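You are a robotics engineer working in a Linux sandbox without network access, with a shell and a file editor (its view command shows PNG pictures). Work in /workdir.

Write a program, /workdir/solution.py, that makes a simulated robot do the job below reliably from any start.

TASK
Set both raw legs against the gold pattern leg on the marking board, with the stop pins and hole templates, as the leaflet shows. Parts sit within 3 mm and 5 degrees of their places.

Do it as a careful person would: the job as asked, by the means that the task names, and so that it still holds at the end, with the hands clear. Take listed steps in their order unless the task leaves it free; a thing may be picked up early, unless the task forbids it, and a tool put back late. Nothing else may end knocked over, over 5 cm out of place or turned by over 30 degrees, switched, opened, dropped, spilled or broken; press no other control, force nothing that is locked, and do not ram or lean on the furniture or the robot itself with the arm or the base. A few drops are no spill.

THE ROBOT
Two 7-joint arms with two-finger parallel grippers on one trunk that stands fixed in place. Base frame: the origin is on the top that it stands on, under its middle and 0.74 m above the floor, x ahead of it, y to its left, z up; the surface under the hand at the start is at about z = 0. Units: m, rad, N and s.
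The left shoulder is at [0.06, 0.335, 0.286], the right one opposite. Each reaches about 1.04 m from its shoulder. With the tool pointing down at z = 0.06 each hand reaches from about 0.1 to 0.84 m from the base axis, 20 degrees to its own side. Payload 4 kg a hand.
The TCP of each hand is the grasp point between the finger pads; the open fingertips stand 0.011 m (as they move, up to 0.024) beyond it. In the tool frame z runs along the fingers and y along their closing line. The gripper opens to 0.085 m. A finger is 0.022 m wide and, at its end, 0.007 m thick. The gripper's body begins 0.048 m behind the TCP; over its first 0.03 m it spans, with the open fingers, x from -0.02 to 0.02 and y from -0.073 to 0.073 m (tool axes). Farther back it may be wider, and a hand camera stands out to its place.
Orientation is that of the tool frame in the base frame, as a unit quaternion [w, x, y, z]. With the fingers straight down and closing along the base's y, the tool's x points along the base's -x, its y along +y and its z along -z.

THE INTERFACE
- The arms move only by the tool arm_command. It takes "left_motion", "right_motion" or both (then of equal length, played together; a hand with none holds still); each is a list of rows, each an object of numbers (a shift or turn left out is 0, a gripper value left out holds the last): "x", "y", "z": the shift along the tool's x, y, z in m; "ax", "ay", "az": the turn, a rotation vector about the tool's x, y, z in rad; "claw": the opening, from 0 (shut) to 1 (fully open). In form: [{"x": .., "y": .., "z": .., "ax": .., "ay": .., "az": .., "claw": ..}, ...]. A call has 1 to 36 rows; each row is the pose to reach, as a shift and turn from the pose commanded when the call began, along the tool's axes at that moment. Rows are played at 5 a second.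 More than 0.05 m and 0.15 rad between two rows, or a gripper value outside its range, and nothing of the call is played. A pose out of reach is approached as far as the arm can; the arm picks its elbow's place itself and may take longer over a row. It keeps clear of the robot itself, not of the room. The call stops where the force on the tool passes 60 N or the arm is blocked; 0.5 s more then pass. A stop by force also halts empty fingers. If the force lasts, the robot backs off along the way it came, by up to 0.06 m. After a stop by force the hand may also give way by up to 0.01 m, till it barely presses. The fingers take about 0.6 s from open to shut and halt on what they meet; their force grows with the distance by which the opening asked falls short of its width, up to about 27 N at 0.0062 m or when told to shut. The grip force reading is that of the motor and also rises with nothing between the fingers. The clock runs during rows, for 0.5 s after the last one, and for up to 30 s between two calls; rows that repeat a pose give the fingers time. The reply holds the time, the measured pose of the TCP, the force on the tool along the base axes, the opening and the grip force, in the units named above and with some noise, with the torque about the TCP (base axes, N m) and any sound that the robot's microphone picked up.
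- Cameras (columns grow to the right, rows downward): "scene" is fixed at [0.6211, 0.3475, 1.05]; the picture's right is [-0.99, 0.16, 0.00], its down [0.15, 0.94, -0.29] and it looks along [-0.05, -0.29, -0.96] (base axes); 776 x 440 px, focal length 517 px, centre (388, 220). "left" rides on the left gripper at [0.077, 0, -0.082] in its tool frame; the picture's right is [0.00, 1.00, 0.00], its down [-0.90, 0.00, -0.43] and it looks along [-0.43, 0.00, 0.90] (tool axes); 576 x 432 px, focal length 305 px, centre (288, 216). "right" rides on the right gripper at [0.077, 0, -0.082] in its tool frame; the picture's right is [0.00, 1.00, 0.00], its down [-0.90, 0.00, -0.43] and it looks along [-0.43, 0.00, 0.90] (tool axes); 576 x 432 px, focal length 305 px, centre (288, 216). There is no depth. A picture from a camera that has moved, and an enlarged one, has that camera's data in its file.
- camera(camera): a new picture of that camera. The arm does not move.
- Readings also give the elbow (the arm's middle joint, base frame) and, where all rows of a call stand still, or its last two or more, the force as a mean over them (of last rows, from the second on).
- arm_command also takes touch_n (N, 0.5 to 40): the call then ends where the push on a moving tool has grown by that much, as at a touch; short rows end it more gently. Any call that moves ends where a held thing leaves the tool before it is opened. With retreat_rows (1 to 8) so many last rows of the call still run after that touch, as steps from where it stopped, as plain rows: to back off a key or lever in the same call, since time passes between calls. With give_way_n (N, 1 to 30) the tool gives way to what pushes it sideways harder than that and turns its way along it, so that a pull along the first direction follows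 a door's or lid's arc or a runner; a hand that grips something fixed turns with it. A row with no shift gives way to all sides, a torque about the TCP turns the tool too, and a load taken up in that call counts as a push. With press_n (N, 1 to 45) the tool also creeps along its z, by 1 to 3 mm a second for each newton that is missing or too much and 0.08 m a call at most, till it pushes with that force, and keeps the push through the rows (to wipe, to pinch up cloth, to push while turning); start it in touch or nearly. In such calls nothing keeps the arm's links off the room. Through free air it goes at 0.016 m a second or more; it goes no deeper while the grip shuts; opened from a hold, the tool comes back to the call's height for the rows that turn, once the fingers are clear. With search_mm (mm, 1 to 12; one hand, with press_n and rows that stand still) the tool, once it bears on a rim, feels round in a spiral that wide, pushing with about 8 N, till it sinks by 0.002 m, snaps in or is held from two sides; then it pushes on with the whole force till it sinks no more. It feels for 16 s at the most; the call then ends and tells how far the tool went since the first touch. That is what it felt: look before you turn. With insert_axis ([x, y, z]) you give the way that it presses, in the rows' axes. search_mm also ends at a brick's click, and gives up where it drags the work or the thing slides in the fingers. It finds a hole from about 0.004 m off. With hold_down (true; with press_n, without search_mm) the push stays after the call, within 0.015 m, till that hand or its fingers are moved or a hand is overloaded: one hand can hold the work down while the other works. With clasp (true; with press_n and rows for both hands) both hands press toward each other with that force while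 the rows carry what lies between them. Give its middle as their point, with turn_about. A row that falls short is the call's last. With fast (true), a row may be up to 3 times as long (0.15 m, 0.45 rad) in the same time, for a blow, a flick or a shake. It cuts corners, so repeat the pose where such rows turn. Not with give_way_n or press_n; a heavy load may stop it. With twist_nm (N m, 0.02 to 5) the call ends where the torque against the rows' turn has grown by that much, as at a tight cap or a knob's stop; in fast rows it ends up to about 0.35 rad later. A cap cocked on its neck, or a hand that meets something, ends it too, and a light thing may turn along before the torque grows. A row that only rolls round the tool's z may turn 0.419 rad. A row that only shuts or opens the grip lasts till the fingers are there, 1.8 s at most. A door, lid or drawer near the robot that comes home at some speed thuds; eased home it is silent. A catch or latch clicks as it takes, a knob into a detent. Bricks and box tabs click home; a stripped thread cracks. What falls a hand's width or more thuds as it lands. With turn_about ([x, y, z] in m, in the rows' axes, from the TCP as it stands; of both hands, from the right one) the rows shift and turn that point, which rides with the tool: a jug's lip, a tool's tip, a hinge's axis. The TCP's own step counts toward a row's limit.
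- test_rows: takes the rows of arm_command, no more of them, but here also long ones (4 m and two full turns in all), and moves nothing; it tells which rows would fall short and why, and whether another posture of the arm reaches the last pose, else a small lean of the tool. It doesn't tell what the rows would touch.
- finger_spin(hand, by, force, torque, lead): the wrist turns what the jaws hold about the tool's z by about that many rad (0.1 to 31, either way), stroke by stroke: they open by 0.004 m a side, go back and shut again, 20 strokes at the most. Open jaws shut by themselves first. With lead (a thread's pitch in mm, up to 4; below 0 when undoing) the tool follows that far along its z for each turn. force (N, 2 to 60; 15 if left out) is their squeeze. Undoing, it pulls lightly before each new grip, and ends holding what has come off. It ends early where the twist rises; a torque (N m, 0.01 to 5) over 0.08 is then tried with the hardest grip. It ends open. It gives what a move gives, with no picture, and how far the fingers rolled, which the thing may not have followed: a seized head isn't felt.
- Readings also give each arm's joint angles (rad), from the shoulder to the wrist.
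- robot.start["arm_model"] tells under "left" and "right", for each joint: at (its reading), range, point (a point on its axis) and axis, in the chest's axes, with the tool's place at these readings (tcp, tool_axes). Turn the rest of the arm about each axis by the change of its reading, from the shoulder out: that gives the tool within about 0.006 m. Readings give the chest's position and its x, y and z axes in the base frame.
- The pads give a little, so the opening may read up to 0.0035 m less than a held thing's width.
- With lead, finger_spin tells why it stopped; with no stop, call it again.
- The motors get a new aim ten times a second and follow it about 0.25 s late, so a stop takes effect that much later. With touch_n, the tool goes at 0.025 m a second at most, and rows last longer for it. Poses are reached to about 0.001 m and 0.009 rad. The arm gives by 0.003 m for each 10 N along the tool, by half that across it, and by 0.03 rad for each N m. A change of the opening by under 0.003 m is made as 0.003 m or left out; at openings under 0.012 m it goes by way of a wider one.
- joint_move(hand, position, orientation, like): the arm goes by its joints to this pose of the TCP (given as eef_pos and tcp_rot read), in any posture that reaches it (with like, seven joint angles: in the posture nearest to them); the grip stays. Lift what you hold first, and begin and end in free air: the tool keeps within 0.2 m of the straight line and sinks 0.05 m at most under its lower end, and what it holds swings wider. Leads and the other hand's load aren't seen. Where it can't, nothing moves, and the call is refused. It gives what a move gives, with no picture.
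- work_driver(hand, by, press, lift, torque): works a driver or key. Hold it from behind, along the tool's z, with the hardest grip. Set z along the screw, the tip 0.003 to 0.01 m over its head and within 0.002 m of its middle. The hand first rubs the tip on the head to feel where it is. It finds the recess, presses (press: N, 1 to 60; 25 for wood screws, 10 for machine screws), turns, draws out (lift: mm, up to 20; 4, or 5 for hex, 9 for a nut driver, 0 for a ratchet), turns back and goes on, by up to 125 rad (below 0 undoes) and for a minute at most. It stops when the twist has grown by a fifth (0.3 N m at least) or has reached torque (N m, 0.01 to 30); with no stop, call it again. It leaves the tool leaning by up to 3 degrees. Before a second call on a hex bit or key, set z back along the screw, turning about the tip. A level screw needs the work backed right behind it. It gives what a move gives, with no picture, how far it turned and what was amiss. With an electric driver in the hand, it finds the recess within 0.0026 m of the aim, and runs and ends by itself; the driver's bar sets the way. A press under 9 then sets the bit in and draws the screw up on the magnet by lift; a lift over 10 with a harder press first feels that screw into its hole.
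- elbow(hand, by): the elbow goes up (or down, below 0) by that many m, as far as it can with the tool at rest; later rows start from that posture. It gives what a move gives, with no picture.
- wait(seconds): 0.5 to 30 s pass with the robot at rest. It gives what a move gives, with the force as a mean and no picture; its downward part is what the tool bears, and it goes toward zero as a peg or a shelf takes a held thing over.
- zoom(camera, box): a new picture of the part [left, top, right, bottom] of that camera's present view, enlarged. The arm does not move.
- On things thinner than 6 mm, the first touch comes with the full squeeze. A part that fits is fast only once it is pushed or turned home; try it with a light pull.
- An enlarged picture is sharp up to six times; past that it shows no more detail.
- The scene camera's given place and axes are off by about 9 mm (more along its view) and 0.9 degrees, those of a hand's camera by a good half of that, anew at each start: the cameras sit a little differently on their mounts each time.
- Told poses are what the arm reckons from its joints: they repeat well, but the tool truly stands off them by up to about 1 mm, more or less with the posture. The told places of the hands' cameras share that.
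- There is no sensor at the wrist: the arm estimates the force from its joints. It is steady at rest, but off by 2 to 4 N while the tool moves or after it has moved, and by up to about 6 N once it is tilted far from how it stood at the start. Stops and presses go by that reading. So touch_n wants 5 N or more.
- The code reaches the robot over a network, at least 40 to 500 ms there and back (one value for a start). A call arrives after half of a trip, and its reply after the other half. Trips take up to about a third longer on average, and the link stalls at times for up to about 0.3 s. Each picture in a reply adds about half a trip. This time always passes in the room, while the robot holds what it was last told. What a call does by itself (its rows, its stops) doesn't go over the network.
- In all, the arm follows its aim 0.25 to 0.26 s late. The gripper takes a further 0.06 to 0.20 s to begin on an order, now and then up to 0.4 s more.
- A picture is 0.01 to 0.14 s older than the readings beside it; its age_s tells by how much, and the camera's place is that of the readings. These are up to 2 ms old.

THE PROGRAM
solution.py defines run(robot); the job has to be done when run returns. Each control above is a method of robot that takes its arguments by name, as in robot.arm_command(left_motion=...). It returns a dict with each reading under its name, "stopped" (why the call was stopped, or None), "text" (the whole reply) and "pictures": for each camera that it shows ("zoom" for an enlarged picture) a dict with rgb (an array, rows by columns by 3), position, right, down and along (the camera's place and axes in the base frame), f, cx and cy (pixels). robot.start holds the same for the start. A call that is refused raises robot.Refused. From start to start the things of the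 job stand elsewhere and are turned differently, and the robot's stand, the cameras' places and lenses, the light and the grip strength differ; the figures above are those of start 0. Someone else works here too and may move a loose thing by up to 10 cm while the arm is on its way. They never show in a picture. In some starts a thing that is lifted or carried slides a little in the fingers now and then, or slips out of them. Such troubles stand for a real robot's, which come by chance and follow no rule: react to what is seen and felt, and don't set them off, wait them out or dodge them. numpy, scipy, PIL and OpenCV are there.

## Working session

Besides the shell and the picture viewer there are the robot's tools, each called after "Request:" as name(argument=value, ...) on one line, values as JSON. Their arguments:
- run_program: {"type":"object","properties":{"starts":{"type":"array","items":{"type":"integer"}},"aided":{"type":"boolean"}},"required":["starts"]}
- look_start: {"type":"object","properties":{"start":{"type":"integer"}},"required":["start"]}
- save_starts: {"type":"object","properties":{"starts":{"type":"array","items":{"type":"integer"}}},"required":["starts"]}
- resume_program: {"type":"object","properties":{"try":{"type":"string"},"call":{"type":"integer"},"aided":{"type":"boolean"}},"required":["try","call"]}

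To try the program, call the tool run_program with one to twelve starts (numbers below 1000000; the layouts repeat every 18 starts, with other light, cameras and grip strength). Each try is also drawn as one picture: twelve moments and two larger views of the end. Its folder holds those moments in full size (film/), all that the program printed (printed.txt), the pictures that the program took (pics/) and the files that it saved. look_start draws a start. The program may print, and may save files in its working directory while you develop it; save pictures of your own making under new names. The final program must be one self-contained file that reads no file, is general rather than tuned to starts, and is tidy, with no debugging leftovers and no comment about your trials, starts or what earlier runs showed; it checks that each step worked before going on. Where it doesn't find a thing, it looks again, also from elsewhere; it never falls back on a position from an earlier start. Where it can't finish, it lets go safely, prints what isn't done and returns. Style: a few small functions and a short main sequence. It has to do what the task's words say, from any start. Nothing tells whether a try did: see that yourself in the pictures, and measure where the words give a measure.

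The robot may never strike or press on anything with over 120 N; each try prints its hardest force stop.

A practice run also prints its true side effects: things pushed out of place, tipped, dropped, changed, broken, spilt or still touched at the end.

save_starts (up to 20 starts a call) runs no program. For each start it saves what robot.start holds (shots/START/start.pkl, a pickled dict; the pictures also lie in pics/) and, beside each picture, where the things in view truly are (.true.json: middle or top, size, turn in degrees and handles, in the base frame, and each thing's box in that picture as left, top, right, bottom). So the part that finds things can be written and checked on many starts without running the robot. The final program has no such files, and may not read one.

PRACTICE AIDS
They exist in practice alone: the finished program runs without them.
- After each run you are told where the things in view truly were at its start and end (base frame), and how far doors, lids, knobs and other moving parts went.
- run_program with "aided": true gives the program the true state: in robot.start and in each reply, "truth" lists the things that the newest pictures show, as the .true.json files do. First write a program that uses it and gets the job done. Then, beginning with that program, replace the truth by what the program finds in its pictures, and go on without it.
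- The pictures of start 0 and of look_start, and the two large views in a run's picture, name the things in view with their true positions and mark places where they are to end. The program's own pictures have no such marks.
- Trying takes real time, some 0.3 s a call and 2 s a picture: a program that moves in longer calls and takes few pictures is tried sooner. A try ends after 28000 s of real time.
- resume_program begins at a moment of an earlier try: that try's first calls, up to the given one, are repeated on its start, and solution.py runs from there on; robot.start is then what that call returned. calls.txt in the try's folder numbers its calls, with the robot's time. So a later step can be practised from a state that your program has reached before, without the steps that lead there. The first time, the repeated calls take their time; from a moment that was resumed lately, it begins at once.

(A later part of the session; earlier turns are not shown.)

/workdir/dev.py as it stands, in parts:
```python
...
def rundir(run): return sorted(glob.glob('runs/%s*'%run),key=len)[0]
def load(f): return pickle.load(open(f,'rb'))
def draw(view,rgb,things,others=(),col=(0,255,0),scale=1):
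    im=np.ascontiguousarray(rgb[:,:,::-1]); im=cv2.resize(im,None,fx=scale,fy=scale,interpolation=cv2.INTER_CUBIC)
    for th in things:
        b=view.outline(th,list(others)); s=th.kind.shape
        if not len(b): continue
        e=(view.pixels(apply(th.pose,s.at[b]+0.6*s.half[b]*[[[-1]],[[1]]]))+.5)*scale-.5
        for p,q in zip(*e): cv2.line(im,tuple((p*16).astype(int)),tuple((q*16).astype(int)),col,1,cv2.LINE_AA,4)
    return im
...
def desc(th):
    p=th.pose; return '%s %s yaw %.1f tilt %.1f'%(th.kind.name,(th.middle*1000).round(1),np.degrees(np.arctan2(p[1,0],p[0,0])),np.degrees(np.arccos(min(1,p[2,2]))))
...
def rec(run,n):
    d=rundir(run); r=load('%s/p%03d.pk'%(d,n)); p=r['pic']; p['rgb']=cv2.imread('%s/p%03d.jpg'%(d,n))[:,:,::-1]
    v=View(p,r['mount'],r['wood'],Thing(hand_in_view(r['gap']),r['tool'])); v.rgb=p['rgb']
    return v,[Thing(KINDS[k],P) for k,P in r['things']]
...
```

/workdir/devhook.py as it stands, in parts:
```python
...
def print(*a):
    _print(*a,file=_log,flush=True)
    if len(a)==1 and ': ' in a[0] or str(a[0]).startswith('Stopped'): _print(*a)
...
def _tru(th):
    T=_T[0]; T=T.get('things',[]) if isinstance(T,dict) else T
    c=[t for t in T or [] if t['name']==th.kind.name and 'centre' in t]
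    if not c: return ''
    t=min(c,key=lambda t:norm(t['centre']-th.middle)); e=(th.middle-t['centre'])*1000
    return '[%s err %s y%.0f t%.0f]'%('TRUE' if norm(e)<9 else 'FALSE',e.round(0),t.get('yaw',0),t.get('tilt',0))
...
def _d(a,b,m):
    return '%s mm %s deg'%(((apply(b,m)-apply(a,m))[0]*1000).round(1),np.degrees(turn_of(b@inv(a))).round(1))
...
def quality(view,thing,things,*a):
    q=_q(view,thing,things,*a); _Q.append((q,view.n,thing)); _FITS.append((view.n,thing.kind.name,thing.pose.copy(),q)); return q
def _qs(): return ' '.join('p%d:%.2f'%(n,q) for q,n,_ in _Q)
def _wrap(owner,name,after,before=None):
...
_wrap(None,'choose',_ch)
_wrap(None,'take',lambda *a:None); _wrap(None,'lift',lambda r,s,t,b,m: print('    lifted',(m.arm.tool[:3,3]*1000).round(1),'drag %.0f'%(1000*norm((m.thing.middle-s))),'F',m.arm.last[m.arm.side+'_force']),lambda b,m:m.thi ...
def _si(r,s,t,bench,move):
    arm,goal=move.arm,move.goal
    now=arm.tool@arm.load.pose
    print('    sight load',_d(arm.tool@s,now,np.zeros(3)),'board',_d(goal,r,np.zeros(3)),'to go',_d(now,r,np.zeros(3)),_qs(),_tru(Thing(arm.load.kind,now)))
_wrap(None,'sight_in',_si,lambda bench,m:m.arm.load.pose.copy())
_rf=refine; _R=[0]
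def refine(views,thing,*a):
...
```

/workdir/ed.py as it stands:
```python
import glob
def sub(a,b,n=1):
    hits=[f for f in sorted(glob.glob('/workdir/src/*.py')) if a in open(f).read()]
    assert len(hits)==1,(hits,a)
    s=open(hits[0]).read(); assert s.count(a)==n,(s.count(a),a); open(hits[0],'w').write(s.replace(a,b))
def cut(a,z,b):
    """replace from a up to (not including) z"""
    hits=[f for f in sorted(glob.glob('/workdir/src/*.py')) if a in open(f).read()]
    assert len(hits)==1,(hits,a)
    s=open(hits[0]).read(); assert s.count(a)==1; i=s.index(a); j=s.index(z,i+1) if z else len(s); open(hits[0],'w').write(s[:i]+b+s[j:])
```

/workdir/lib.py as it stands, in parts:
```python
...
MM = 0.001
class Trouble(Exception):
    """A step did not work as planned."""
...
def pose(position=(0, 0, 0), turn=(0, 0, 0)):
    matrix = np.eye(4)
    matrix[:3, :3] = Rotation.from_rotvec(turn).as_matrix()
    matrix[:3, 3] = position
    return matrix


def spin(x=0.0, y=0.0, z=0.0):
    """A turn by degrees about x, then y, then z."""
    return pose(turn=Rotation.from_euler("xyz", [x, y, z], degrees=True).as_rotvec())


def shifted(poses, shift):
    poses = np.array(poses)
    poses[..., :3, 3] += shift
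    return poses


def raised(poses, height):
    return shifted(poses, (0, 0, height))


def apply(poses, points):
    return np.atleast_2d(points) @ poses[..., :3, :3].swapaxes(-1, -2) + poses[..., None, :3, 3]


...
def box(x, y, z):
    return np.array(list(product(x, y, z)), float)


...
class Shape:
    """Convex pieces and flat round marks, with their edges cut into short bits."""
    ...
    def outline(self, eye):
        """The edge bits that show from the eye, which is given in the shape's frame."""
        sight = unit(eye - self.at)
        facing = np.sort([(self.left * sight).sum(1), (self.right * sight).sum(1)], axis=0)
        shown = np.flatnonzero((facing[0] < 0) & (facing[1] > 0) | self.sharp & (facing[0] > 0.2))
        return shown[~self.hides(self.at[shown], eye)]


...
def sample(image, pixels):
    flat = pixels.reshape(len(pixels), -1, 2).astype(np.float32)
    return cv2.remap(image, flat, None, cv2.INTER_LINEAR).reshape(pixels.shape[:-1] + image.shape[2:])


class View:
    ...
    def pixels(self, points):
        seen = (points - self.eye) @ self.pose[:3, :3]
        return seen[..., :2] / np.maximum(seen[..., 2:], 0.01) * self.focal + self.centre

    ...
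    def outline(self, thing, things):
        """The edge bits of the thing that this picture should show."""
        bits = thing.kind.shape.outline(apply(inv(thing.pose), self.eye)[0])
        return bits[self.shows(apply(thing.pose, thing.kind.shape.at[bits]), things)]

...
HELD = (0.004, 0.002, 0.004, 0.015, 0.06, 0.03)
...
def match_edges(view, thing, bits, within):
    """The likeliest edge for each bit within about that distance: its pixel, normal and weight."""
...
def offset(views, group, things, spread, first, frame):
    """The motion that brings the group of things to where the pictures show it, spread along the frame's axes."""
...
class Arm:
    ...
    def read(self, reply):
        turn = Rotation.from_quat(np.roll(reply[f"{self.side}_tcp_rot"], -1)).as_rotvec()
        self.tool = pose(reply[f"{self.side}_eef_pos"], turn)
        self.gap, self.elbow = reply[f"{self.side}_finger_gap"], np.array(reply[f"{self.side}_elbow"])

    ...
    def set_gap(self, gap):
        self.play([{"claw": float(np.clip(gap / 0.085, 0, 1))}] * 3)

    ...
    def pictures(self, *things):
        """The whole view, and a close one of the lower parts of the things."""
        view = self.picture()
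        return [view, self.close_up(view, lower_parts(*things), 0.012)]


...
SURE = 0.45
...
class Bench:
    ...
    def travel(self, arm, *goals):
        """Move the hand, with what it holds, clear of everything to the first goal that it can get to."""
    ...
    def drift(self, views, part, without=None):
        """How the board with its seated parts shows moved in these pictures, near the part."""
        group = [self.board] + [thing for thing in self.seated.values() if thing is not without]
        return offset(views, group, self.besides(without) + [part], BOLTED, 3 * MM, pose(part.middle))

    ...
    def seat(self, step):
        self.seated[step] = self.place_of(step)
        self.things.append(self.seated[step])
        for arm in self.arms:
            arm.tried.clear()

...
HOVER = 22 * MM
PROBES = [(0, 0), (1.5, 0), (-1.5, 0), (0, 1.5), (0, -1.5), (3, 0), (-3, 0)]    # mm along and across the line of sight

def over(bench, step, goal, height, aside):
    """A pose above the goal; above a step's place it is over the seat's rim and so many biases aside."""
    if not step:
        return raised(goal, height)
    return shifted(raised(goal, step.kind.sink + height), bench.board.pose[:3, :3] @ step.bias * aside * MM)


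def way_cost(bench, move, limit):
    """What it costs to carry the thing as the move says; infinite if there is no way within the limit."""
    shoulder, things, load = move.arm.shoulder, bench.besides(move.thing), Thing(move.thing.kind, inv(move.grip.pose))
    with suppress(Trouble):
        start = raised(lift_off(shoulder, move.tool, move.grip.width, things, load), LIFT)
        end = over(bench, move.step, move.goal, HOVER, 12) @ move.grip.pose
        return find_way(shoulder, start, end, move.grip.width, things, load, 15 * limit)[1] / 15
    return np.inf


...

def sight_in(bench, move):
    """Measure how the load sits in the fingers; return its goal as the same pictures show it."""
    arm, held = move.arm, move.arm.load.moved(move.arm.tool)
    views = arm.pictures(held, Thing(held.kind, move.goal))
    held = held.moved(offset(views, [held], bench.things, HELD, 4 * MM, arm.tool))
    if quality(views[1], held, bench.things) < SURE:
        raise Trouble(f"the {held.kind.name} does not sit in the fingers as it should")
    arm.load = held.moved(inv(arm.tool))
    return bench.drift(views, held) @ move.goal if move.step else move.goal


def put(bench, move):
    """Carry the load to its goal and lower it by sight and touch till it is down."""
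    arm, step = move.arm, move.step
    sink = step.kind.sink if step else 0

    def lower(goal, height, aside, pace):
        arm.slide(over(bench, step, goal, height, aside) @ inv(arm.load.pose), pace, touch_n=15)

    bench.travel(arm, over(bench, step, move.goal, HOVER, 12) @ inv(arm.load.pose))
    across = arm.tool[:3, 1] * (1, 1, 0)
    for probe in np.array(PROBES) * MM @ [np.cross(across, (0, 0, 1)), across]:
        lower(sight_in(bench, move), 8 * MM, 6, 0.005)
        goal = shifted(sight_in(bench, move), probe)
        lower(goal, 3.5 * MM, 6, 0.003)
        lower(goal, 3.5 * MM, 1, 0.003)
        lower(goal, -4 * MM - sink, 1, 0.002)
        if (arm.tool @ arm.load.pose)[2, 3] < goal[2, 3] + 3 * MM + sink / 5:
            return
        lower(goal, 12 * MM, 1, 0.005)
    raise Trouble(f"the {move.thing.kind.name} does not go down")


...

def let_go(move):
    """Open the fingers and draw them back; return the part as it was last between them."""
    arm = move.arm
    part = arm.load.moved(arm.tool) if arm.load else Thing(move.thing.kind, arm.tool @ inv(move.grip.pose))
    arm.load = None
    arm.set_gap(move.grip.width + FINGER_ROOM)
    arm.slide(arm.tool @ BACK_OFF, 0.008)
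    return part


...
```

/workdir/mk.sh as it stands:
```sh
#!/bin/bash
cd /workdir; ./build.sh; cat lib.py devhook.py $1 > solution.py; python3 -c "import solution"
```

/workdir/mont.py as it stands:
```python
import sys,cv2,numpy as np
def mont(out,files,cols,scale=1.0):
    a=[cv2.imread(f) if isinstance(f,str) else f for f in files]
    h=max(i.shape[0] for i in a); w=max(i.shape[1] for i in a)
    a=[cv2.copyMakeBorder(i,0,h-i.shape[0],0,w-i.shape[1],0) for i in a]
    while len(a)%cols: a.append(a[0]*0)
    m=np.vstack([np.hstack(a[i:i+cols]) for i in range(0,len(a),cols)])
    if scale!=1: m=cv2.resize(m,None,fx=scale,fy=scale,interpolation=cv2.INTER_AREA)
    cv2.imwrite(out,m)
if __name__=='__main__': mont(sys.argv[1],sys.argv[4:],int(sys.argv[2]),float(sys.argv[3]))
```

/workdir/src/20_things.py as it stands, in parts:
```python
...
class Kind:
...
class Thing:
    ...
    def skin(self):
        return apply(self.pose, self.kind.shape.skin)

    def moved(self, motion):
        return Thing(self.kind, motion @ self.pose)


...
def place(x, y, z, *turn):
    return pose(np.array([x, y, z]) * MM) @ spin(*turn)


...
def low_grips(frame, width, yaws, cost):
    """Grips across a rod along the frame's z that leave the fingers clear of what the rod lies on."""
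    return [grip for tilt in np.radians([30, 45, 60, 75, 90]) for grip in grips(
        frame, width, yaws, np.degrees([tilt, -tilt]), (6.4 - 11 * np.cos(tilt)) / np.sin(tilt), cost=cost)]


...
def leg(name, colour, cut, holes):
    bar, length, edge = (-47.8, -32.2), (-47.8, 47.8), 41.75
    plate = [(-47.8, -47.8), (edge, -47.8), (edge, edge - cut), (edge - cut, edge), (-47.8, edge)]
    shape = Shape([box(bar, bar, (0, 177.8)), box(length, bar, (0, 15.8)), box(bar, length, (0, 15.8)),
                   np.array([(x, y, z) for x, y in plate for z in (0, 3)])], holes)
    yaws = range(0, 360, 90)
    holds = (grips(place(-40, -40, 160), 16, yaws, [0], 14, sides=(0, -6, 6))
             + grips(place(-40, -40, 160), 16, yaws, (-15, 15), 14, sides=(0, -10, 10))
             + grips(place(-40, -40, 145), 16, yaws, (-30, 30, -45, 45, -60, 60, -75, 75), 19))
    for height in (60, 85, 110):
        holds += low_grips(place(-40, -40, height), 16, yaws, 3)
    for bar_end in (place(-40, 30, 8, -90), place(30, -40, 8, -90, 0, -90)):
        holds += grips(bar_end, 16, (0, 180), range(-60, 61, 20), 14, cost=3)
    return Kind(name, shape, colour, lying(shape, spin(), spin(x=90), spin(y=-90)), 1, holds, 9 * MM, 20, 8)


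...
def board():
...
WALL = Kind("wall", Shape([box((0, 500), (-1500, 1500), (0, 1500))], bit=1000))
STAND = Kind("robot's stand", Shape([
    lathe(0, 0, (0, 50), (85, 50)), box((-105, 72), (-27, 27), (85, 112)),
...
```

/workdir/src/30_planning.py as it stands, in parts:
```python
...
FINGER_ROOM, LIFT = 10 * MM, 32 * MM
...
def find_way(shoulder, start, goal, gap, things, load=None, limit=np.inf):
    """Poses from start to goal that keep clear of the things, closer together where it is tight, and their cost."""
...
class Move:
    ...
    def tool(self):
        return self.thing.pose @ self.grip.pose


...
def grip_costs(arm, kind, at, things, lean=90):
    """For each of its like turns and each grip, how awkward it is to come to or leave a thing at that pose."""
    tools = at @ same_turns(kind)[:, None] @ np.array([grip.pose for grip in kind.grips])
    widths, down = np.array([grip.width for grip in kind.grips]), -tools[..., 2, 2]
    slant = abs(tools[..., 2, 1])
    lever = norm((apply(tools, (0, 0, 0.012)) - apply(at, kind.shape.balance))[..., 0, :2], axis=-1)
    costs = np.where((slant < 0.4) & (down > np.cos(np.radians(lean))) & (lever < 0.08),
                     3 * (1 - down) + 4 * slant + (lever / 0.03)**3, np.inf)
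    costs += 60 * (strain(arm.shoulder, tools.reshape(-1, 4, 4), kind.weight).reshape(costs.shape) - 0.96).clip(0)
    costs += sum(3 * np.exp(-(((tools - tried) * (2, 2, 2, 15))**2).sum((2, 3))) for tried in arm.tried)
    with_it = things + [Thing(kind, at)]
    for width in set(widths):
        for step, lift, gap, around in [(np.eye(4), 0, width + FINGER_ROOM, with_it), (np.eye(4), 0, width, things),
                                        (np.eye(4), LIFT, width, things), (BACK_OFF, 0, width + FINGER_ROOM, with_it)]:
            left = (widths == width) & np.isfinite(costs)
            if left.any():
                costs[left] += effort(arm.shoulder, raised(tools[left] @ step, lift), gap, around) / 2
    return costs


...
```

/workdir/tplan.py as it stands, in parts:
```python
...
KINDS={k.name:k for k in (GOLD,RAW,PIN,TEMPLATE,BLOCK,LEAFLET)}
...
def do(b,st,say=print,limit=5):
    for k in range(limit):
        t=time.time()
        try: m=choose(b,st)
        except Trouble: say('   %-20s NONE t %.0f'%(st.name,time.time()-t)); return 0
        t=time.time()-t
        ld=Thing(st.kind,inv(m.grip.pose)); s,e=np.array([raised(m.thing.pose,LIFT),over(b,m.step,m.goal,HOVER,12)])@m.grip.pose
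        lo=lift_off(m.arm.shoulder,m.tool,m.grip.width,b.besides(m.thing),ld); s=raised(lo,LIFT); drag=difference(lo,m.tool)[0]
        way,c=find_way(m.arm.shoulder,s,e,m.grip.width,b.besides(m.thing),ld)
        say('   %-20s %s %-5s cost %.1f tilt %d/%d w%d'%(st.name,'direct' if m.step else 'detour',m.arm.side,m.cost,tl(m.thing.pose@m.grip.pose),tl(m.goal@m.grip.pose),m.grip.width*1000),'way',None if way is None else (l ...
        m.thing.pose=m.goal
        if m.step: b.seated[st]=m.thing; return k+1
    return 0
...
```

```bash
cd /workdir && cp -r src src_ctx7 && cat > e.py <<'E'
from ed import *
sub("holds += low_grips(place(-40, -40, height), 16, yaws, 3)","holds += low_grips(place(-40, -40, height), 16, yaws, 7)")
sub("range(-60, 61, 20), 14, cost=3)","range(-60, 61, 20), 14, cost=7)")
sub('''STAND = Kind("robot's stand"''','''FOLDED_ARM = Kind("folded arm", Shape([box((-55, 55), (-55, 55), (0, 50)), box((-55, 55), (-110, 110), (50, 470))], bit=1000))
STAND = Kind("robot's stand"''')
sub('''    with_it = things + [Thing(kind, at)]
''','''    things = things + [Thing(FOLDED_ARM, pose(arm.shoulder * (1, -1, 1)))]
    with_it = things + [Thing(kind, at)]
''')
cut('def sight_in(bench, move):','def let_go(move):','''def sight_load(bench, arm, goal):
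    """Measure how the load sits in the fingers, in which it may have slid; return the pictures if they show it."""
    held = arm.load.moved(arm.tool)
    views, marks = arm.pictures(held, Thing(held.kind, goal)), {}
    for slide in range(3):
        guess = held.moved(pose((0, 0, -slide * held.kind.shape.radius / 15)))
        found = guess.moved(offset(views, [guess], bench.things, HELD, 4 * MM, arm.tool))
        marks[found] = quality(views[1], found, bench.things) - 0.03 * slide
    found = max(marks, key=marks.get)
    if marks[found] > SURE:
        arm.load = found.moved(inv(arm.tool))
        return views


def insert(bench, move):
    """Carry the load to its place and lower it by sight and touch till it is in its seat."""
    arm, sink = move.arm, move.step.kind.sink

    def seen_goal():
        views = sight_load(bench, arm, move.goal)
        if not views:
            raise Trouble(f"the {move.step.name} does not sit in the fingers as it should")
        return bench.drift(views, arm.load.moved(arm.tool)) @ move.goal

    def lower(goal, height, aside, pace):
        arm.slide(over(bench, move.step, goal, height, aside) @ inv(arm.load.pose), pace, touch_n=15)

    bench.travel(arm, over(bench, move.step, move.goal, HOVER, 12) @ inv(arm.load.pose))
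    across = arm.tool[:3, 1] * (1, 1, 0)
    for probe in np.array(PROBES) * MM @ [np.cross(across, (0, 0, 1)), across]:
        lower(seen_goal(), 8 * MM, 6, 0.005)
        goal = shifted(seen_goal(), probe)
        lower(goal, 3.5 * MM, 6, 0.003)
        lower(goal, 3.5 * MM, 1, 0.003)
        lower(goal, -4 * MM - sink, 1, 0.002)
        if (arm.tool @ arm.load.pose)[2, 3] < goal[2, 3] + 3 * MM + sink / 5:
            return
        lower(goal, 12 * MM, 1, 0.005)
    raise Trouble(f"the {move.step.name} does not go down")


def hover(bench, arm, goal):
    """Bring the load level just over a free spot."""
    bench.travel(arm, raised(goal, HOVER) @ inv(arm.load.pose))
    sight_load(bench, arm, goal)
    arm.slide(raised(goal, 8 * MM) @ inv(arm.load.pose), 0.005, touch_n=10)


def touch_down(arm):
    height = arm.load.moved(arm.tool).skin[:, 2].min()
    arm.slide(raised(arm.tool, -height - 8 * MM), 0.002, touch_n=10)


def put_back(bench, move):
    """Set down what the hand still holds, where it came from if there is a way."""
    arm = move.arm
    with suppress(Trouble):
        if arm.load:
            arm.set_gap(0)
            hover(bench, arm, move.thing.pose)
    with suppress(Trouble):
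        if arm.load:
            touch_down(arm)


''')
sub('''        put(bench, move)
''','''        if step:
            insert(bench, move)
        else:
            hover(bench, arm, move.goal)
            touch_down(arm)
''')
E
python3 e.py && python3 - <<'E'
s=open('/workdir/devhook.py').read()
s=s.replace("_wrap(None,'put',lambda *a:None)","_wrap(None,'insert',lambda *a:None)")
i=s.index("def _si("); j=s.index("_rf=refine")
s=s[:i]+'''def _si(r,s,t,bench,arm,goal):
    now=arm.tool@arm.load.pose
    print('    sight load' if r else '    sight FAILED',_d(arm.tool@s,now,np.zeros(3)),'to go',_d(now,goal,np.zeros(3)),_qs(),_tru(Thing(arm.load.kind,now)))
_wrap(None,'sight_load',_si,lambda bench,arm,g:arm.load.pose.copy())
'''+s[j:]
open('/workdir/devhook.py','w').write(s)
E
./mk.sh none.py; cat > t9.py <<'E'
from dev import *
for run,n in [('026_start23',89),('026_start18',71),('021_start5',94)]:
    try: r=load('%s/p%03d.pk'%(rundir(run),n))
    except Exception as e: print(e); continue
    v0,th=rec(run,n); v1,_=rec(run,n+1)
    k,P=r['load'][0]; held=Thing(KINDS[k],P)
    for slide in range(3):
        guess = held.moved(pose((0, 0, -slide * held.kind.shape.radius / 15)))
        found = guess.moved(offset([v0,v1], [guess], th, HELD, 4 * MM, r['tool']))
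        print(run,slide,desc(found),((found.middle-held.middle)*1000).round(1),quality(v1,found,th),quality(v0,found,th))
E
OMP_NUM_THREADS=1 python3 t9.py; OMP_NUM_THREADS=1 python3 tplan.py 0 5 2
```

```text
026_start23 0 raw leg [ 268.5 -104.6  114.6] yaw -78.0 tilt 1.4 [-3.   0.1  3. ] 0.14348247204407585 0.19383584634882325
026_start23 1 raw leg [ 268.2 -105.   104. ] yaw -78.3 tilt 0.8 [-3.4 -0.3 -7.6] 0.38676019860311456 0.45885606229925213
026_start23 2 raw leg [ 269.2 -104.8   99. ] yaw -78.3 tilt 0.5 [ -2.4  -0.  -12.5] 0.3824734498576498 0.4784807962532227
026_start18 0 raw leg [539.1 221.4 107. ] yaw -173.4 tilt 4.8 [ 5.5  0.4 -2.9] 0.0 0.0
026_start18 1 raw leg [539.8 221.5  99.5] yaw -173.4 tilt 4.9 [  6.2   0.5 -10.4] 0.0 0.0
026_start18 2 raw leg [540.4 221.6  91.8] yaw -173.4 tilt 5.0 [  6.9   0.6 -18.1] 0.0 0.0
021_start5 0 raw leg [567.  238.2 111.4] yaw -157.0 tilt 0.4 [-0.2  1.6  0.8] 0.16650702282277471 0.3881360134918087
021_start5 1 raw leg [568.5 238.2 103.7] yaw -156.8 tilt 0.2 [ 1.3  1.6 -6.8] 0.16527046233803966 0.42892608087798345
021_start5 2 raw leg [569.6 238.5  96. ] yaw -157.0 tilt 0.4 [  2.4   1.9 -14.6] 0.34708024105332314 0.45411395254749337
== layout 0 [0.556 0.005]
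   gold pattern leg     direct left  cost 3.7 tilt 0/0 w16 way (12, 47, 19) t 0.1 
   left raw leg         detour right cost 29.8 tilt 60/60 w16 way (19, 51, 22) t 0.8 DRAG 19
   left raw leg         direct left  cost 6.5 tilt 0/0 w16 way (34, 47, 38) t 0.4 
   far raw leg          detour left  cost 38.1 tilt 60/60 w16 way (30, 71, 65) t 1.2 DRAG 200
   far raw leg          direct right cost 5.2 tilt 15/15 w16 way (9, 47, 19) t 0.1 
   left stop pin        direct left  cost 3.5 tilt 0/0 w16 way (18, 63, 32) t 0.6 
   far stop pin         direct right cost 3.8 tilt 0/0 w16 way (22, 63, 45) t 0.8 
   near hole template   direct right cost 4.0 tilt 0/0 w42 way (14, 53, 17) t 0.1 
   right hole template  direct right cost 4.6 tilt 15/15 w42 way (21, 53, 34) t 0.3 
== layout 5 [ 0.508 -0.043]
   gold pattern leg     direct left  cost 4.0 tilt 0/0 w16 way (24, 47, 27) t 0.1 
   left raw leg         direct left  cost 9.3 tilt 15/15 w16 way (17, 46, 23) t 0.1 
   far raw leg          detour right cost 31.3 tilt 45/45 w16 way (40, 53, 54) t 1.0 DRAG 59
   far raw leg          direct left  cost 6.2 tilt 15/15 w16 way (28, 47, 33) t 0.5 
   left stop pin        direct right cost 3.3 tilt 0/0 w16 way (13, 63, 25) t 0.3 
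   far stop pin         direct right cost 3.8 tilt 0/0 w16 way (29, 38, 41) t 0.5 
   near hole template   direct right cost 4.6 tilt 0/0 w42 way (22, 53, 28) t 0.2 
   right hole template  direct right cost 10.4 tilt 0/0 w42 way (28, 53, 56) t 0.5 
== layout 2 [ 0.313 -0.171]
   gold pattern leg     direct right cost 4.1 tilt 15/15 w16 way (16, 47, 30) t 0.2 
   left raw leg         direct left  cost 5.5 tilt 15/15 w16 way (25, 47, 30) t 0.3 
   far raw leg          direct right cost 7.5 tilt 0/0 w16 way (29, 47, 40) t 0.3 
   left stop pin        direct left  cost 5.1 tilt 30/30 w16 way (27, 37, 39) t 0.8 
   far stop pin         direct right cost 4.0 tilt 15/15 w16 way (27, 37, 46) t 0.4 
   near hole template   detour right cost 20.9 tilt 0/0 w42 way (34, 52, 51) t 1.0 
   near hole template   direct left  cost 4.3 tilt 0/0 w42 way (16, 54, 32) t 0.1 
```

```bash
cd /workdir && cat > t9.py <<'E'
from dev import *
ims=[]
for run,n in [('026_start23',89),('021_start5',94)]:
    r=load('%s/p%03d.pk'%(rundir(run),n))
    v0,th=rec(run,n); v1,_=rec(run,n+1)
    k,P=r['load'][0]; held=Thing(KINDS[k],P)
    guess = held.moved(pose((0, 0, -2 * held.kind.shape.radius / 15)))
    found = guess.moved(offset([v0,v1], [guess], th, HELD, 4 * MM, r['tool']))
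    for view in (v0,v1):
        shape, bits = found.kind.shape, view.outline(found, th)
        _, _, merit, length = match_edges(view, found, bits, 0.5 * MM)
        owner = shape.owner[bits]
        colour = sample(view.colour(found.kind.colour), view.pixels(apply(found.pose, shape.inner[bits[owner >= 0]]))).mean()
        print(np.average(merit, weights=length),colour,[(k,(owner==k).sum(),merit[owner==k].mean().round(2)) for k in set(owner)])
        ims.append(draw(view,view.rgb,[found],th))
mont('v/a.png',ims,2)
E
OMP_NUM_THREADS=1 python3 t9.py
```

```text
0.4784807962532227 0.5123422 [(np.int64(0), np.int64(41), np.float64(0.74)), (np.int64(1), np.int64(38), np.float64(0.32)), (np.int64(2), np.int64(5), np.float64(0.32)), (np.int64(3), np.int64(31), np.float64(0.36))]
0.3880506050284459 0.5724153 [(np.int64(0), np.int64(30), np.float64(0.61)), (np.int64(1), np.int64(38), np.float64(0.29)), (np.int64(2), np.int64(5), np.float64(0.1)), (np.int64(3), np.int64(31), np.float64(0.33))]
0.45411395254749337 0.7706122 [(np.int64(0), np.int64(6), np.float64(0.52)), (np.int64(1), np.int64(14), np.float64(0.44)), (np.int64(2), np.int64(1), np.float64(0.34))]
0.34708024105332314 0.8824446 [(np.int64(0), np.int64(30), np.float64(0.36)), (np.int64(1), np.int64(14), np.float64(0.33))]
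```

View /workdir/v/a.png

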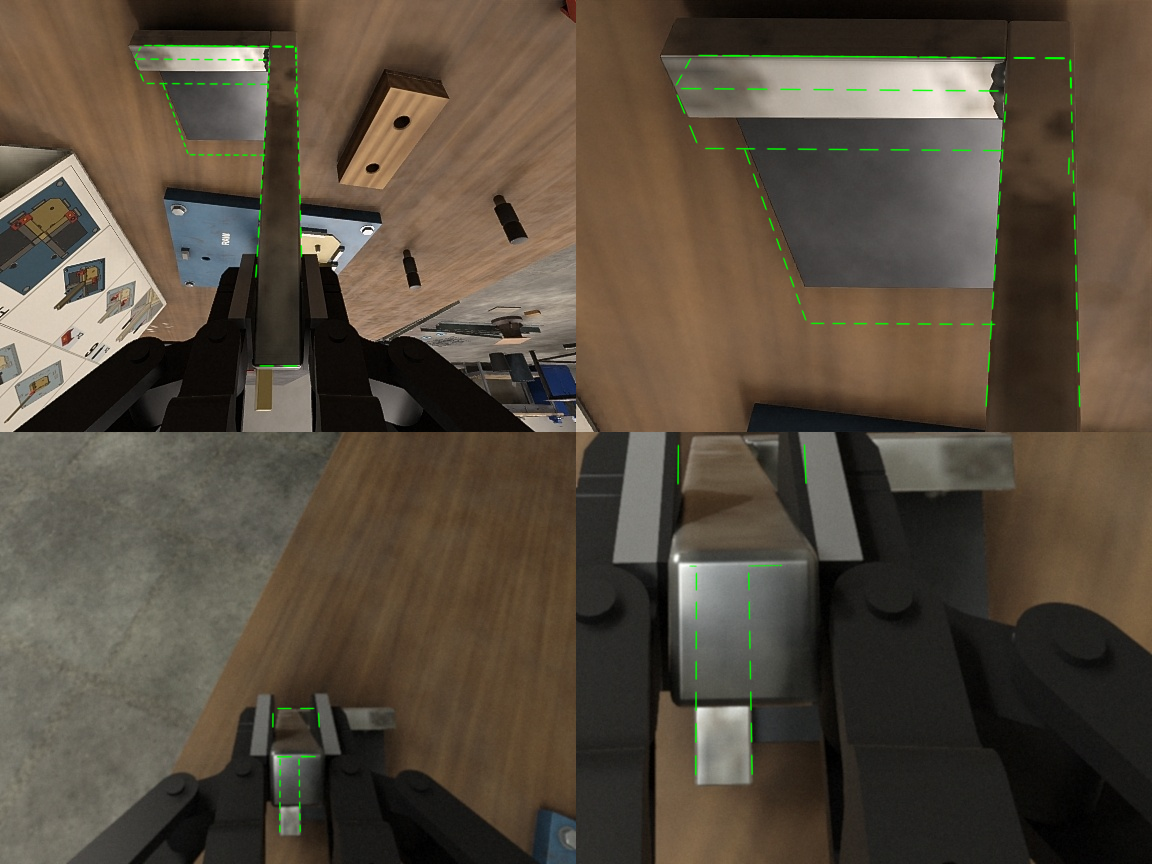

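```bash
cd /workdir && cat > e.py <<'E'
from ed import *
cut('def sight_load(bench, arm, goal):','def insert(','''def sight_load(bench, arm, goal):
    """Measure how the load sits in the fingers, where it may have slid or turned; return the pictures if they show it."""
    held = arm.load.moved(arm.tool)
    views, marks = arm.pictures(held, Thing(held.kind, goal)), {}
    for slide, turn in product(range(3), (0, 5, -5, 10, -10)):
        guess = arm.load.moved(raised(arm.tool, -slide * held.kind.shape.radius / 15) @ spin(y=turn))
        found = guess.moved(offset(views, [guess], bench.things, HELD, 4 * MM, arm.tool))
        marks[found] = quality(views[1], found, bench.things) - (0.1 if marks else 0)
        if marks[found] > 0.7:
            break
    found = max(marks, key=marks.get)
    if marks[found] > SURE:
        arm.load = found.moved(inv(arm.tool))
        return views


''')
E
python3 e.py; ./mk.sh none.py; cat > t9.py <<'E'
from dev import *
ims=[]
for run,n in [('026_start23',89),('021_start5',94)]:
    r=load('%s/p%03d.pk'%(rundir(run),n))
    v0,th=rec(run,n); v1,_=rec(run,n+1)
    k,P=r['load'][0]; held=Thing(KINDS[k],P); tool=r['tool']; ld=held.moved(inv(tool))
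    t=time.time()
    for slide, turn in product(range(3), (0, 5, -5, 10, -10)):
        guess = ld.moved(raised(tool, -slide * held.kind.shape.radius / 15) @ spin(y=turn))
        found = guess.moved(offset([v0,v1], [guess], th, HELD, 4 * MM, tool))
        print(run,slide,turn,desc(found),((found.middle-held.middle)*1000).round(1),round(quality(v1,found,th),2))
    print(time.time()-t)
E
OMP_NUM_THREADS=1 python3 t9.py
```

```text
026_start23 0 0 raw leg [ 268.5 -104.6  114.6] yaw -78.0 tilt 1.4 [-3.   0.1  3. ] 0.14
026_start23 0 5 raw leg [ 268.  -105.    95.1] yaw -78.3 tilt 5.0 [ -3.6  -0.2 -16.5] 0.78
026_start23 0 -5 raw leg [ 271.7 -103.6  116.1] yaw -77.7 tilt 3.7 [0.1 1.1 4.5] 0.35
026_start23 0 10 raw leg [ 260.6 -107.   101.7] yaw -78.4 tilt 10.7 [-11.   -2.3  -9.9] 0.14
026_start23 0 -10 raw leg [ 281.3 -101.7  122.2] yaw -78.4 tilt 11.2 [ 9.7  3.1 10.6] 0.1
026_start23 1 0 raw leg [ 268.2 -105.   104. ] yaw -78.3 tilt 0.8 [-3.4 -0.3 -7.6] 0.39
026_start23 1 5 raw leg [ 268.  -105.    95.1] yaw -78.3 tilt 5.0 [ -3.6  -0.2 -16.5] 0.78
026_start23 1 -5 raw leg [ 274.7 -102.7  109.4] yaw -77.7 tilt 4.4 [ 3.1  2.  -2.2] 0.35
026_start23 1 10 raw leg [ 258.4 -107.3   94.2] yaw -78.0 tilt 10.4 [-13.1  -2.6 -17.4] 0.23
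026_start23 1 -10 raw leg [ 282.9 -101.7  112.3] yaw -79.1 tilt 11.3 [11.4  3.   0.7] 0.1
026_start23 2 0 raw leg [ 269.2 -104.8   99. ] yaw -78.3 tilt 0.5 [ -2.4  -0.  -12.5] 0.38
026_start23 2 5 raw leg [ 268.  -105.    94.8] yaw -78.3 tilt 4.8 [ -3.5  -0.2 -16.8] 0.78
026_start23 2 -5 raw leg [ 276.9 -102.1  102.3] yaw -77.7 tilt 5.9 [ 5.4  2.7 -9.3] 0.35
026_start23 2 10 raw leg [ 259.2 -107.7   92.3] yaw -78.7 tilt 10.5 [-12.3  -2.9 -19.3] 0.29
026_start23 2 -10 raw leg [ 280.3 -101.8  107.3] yaw -78.4 tilt 11.8 [ 8.7  2.9 -4.2] 0.09
0.43784070014953613
021_start5 0 0 raw leg [567.  238.2 111.4] yaw -157.0 tilt 0.4 [-0.2  1.6  0.8] 0.17
021_start5 0 5 raw leg [572.8 240.2 106.9] yaw -156.7 tilt 5.0 [ 5.6  3.6 -3.6] 0.29
021_start5 0 -5 raw leg [560.5 235.4 114.6] yaw -156.8 tilt 5.0 [-6.7 -1.2  4. ] 0.21
021_start5 0 10 raw leg [576.7 241.8 105.1] yaw -156.9 tilt 10.4 [ 9.5  5.2 -5.5] 0.14
021_start5 0 -10 raw leg [554.9 233.3 120.3] yaw -156.9 tilt 12.6 [-12.3  -3.3   9.8] 0.14
021_start5 1 0 raw leg [568.5 238.2 103.7] yaw -156.8 tilt 0.2 [ 1.3  1.6 -6.8] 0.17
021_start5 1 5 raw leg [569.8 238.5 100. ] yaw -156.8 tilt 4.8 [  2.6   1.9 -10.6] 0.24
021_start5 1 -5 raw leg [561.9 235.4 106.5] yaw -156.6 tilt 5.0 [-5.3 -1.2 -4.1] 0.23
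021_start5 1 10 raw leg [577.6 242.   98.6] yaw -157.0 tilt 10.8 [ 10.4   5.4 -12. ] 0.33
021_start5 1 -10 raw leg [553.  232.1 112.4] yaw -156.8 tilt 11.8 [-14.2  -4.4   1.8] 0.17
021_start5 2 0 raw leg [569.6 238.5  96. ] yaw -157.0 tilt 0.4 [  2.4   1.9 -14.6] 0.35
021_start5 2 5 raw leg [570.3 238.8  92.5] yaw -156.8 tilt 4.8 [  3.1   2.2 -18. ] 0.23
021_start5 2 -5 raw leg [562.4 235.3  98.9] yaw -156.9 tilt 5.5 [ -4.8  -1.3 -11.7] 0.27
021_start5 2 10 raw leg [577.9 242.2  90.2] yaw -156.7 tilt 11.5 [ 10.7   5.7 -20.4] 0.31
021_start5 2 -10 raw leg [556.5 232.7 101.2] yaw -156.9 tilt 10.1 [-10.6  -3.9  -9.4] 0.13
0.2926158905029297
```

```bash
cd /workdir && cat > e.py <<'E'
from ed import *
cut('def over(bench, step, goal, height, aside):','def way_cost','''def over(bench, step, goal, height, aside):
    """A pose so high over the rim of the step's seat at the goal, and so many of the step's biases aside."""
    return shifted(raised(goal, step.kind.sink + height), bench.board.pose[:3, :3] @ step.bias * aside * MM)


''')
sub('''        end = over(bench, move.step, move.goal, HOVER, 12) @ move.grip.pose
        return find_way(shoulder, start, end, move.grip.width''','''        end = over(bench, move.step, move.goal, HOVER, 12) if move.step else raised(move.goal, LIFT)
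        return find_way(shoulder, start, end @ move.grip.pose, move.grip.width''')
sub("bench.travel(arm, raised(goal, HOVER) @ inv(arm.load.pose))","bench.travel(arm, raised(goal, LIFT) @ inv(arm.load.pose))")
E
python3 e.py; sed -i 's/over(b,m.step,m.goal,HOVER,12)\]/over(b,m.step,m.goal,HOVER,12) if m.step else raised(m.goal,LIFT)]/' tplan.py; ./mk.sh none.py; OMP_NUM_THREADS=1 python3 tplan.py 1 4 | head -30
```

```text
== layout 1 [0.337 0.018]
   gold pattern leg     direct left  cost 3.6 tilt 0/0 w16 way (12, 46, 22) t 0.2 
   left raw leg         direct right cost 6.2 tilt 0/0 w16 way (19, 46, 28) t 0.3 
   far raw leg          direct left  cost 6.0 tilt 15/15 w16 way (24, 47, 42) t 0.3 
   left stop pin        direct left  cost 3.9 tilt 15/15 w16 way (28, 62, 49) t 0.9 
   far stop pin         direct left  cost 4.8 tilt 15/15 w16 way (25, 58, 44) t 0.5 
   near hole template   direct right cost 5.5 tilt 15/15 w42 way (39, 53, 65) t 2.7 
   right hole template  direct right cost 5.5 tilt 15/15 w42 way (26, 53, 49) t 0.5 
== layout 4 [ 0.346 -0.158]
   gold pattern leg     direct right cost 4.3 tilt 0/0 w16 way (21, 47, 35) t 0.1 
   left raw leg         direct left  cost 5.7 tilt 15/15 w16 way (26, 47, 35) t 0.3 
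   far raw leg          direct left  cost 6.2 tilt 15/15 w16 way (22, 47, 38) t 0.2 
   left stop pin        direct left  cost 3.7 tilt 15/15 w16 way (20, 37, 35) t 0.6 
   far stop pin         direct left  cost 4.0 tilt 15/15 w16 way (20, 62, 35) t 0.3 
   near hole template   detour right cost 20.1 tilt 0/0 w42 way (7, 32, 8) t 6.8 
   near hole template   detour right cost 20.8 tilt 15/15 w42 way (8, 32, 9) t 6.1 
   near hole template   detour right cost 20.6 tilt 0/0 w42 way (15, 32, 17) t 6.8 
   near hole template   detour right cost 20.5 tilt 0/0 w42 way (23, 32, 23) t 6.2 
   near hole template   detour right cost 20.8 tilt 15/15 w42 way (13, 32, 10) t 5.8 
   right hole template  direct right cost 5.2 tilt 0/0 w42 way (35, 53, 53) t 0.7 
```

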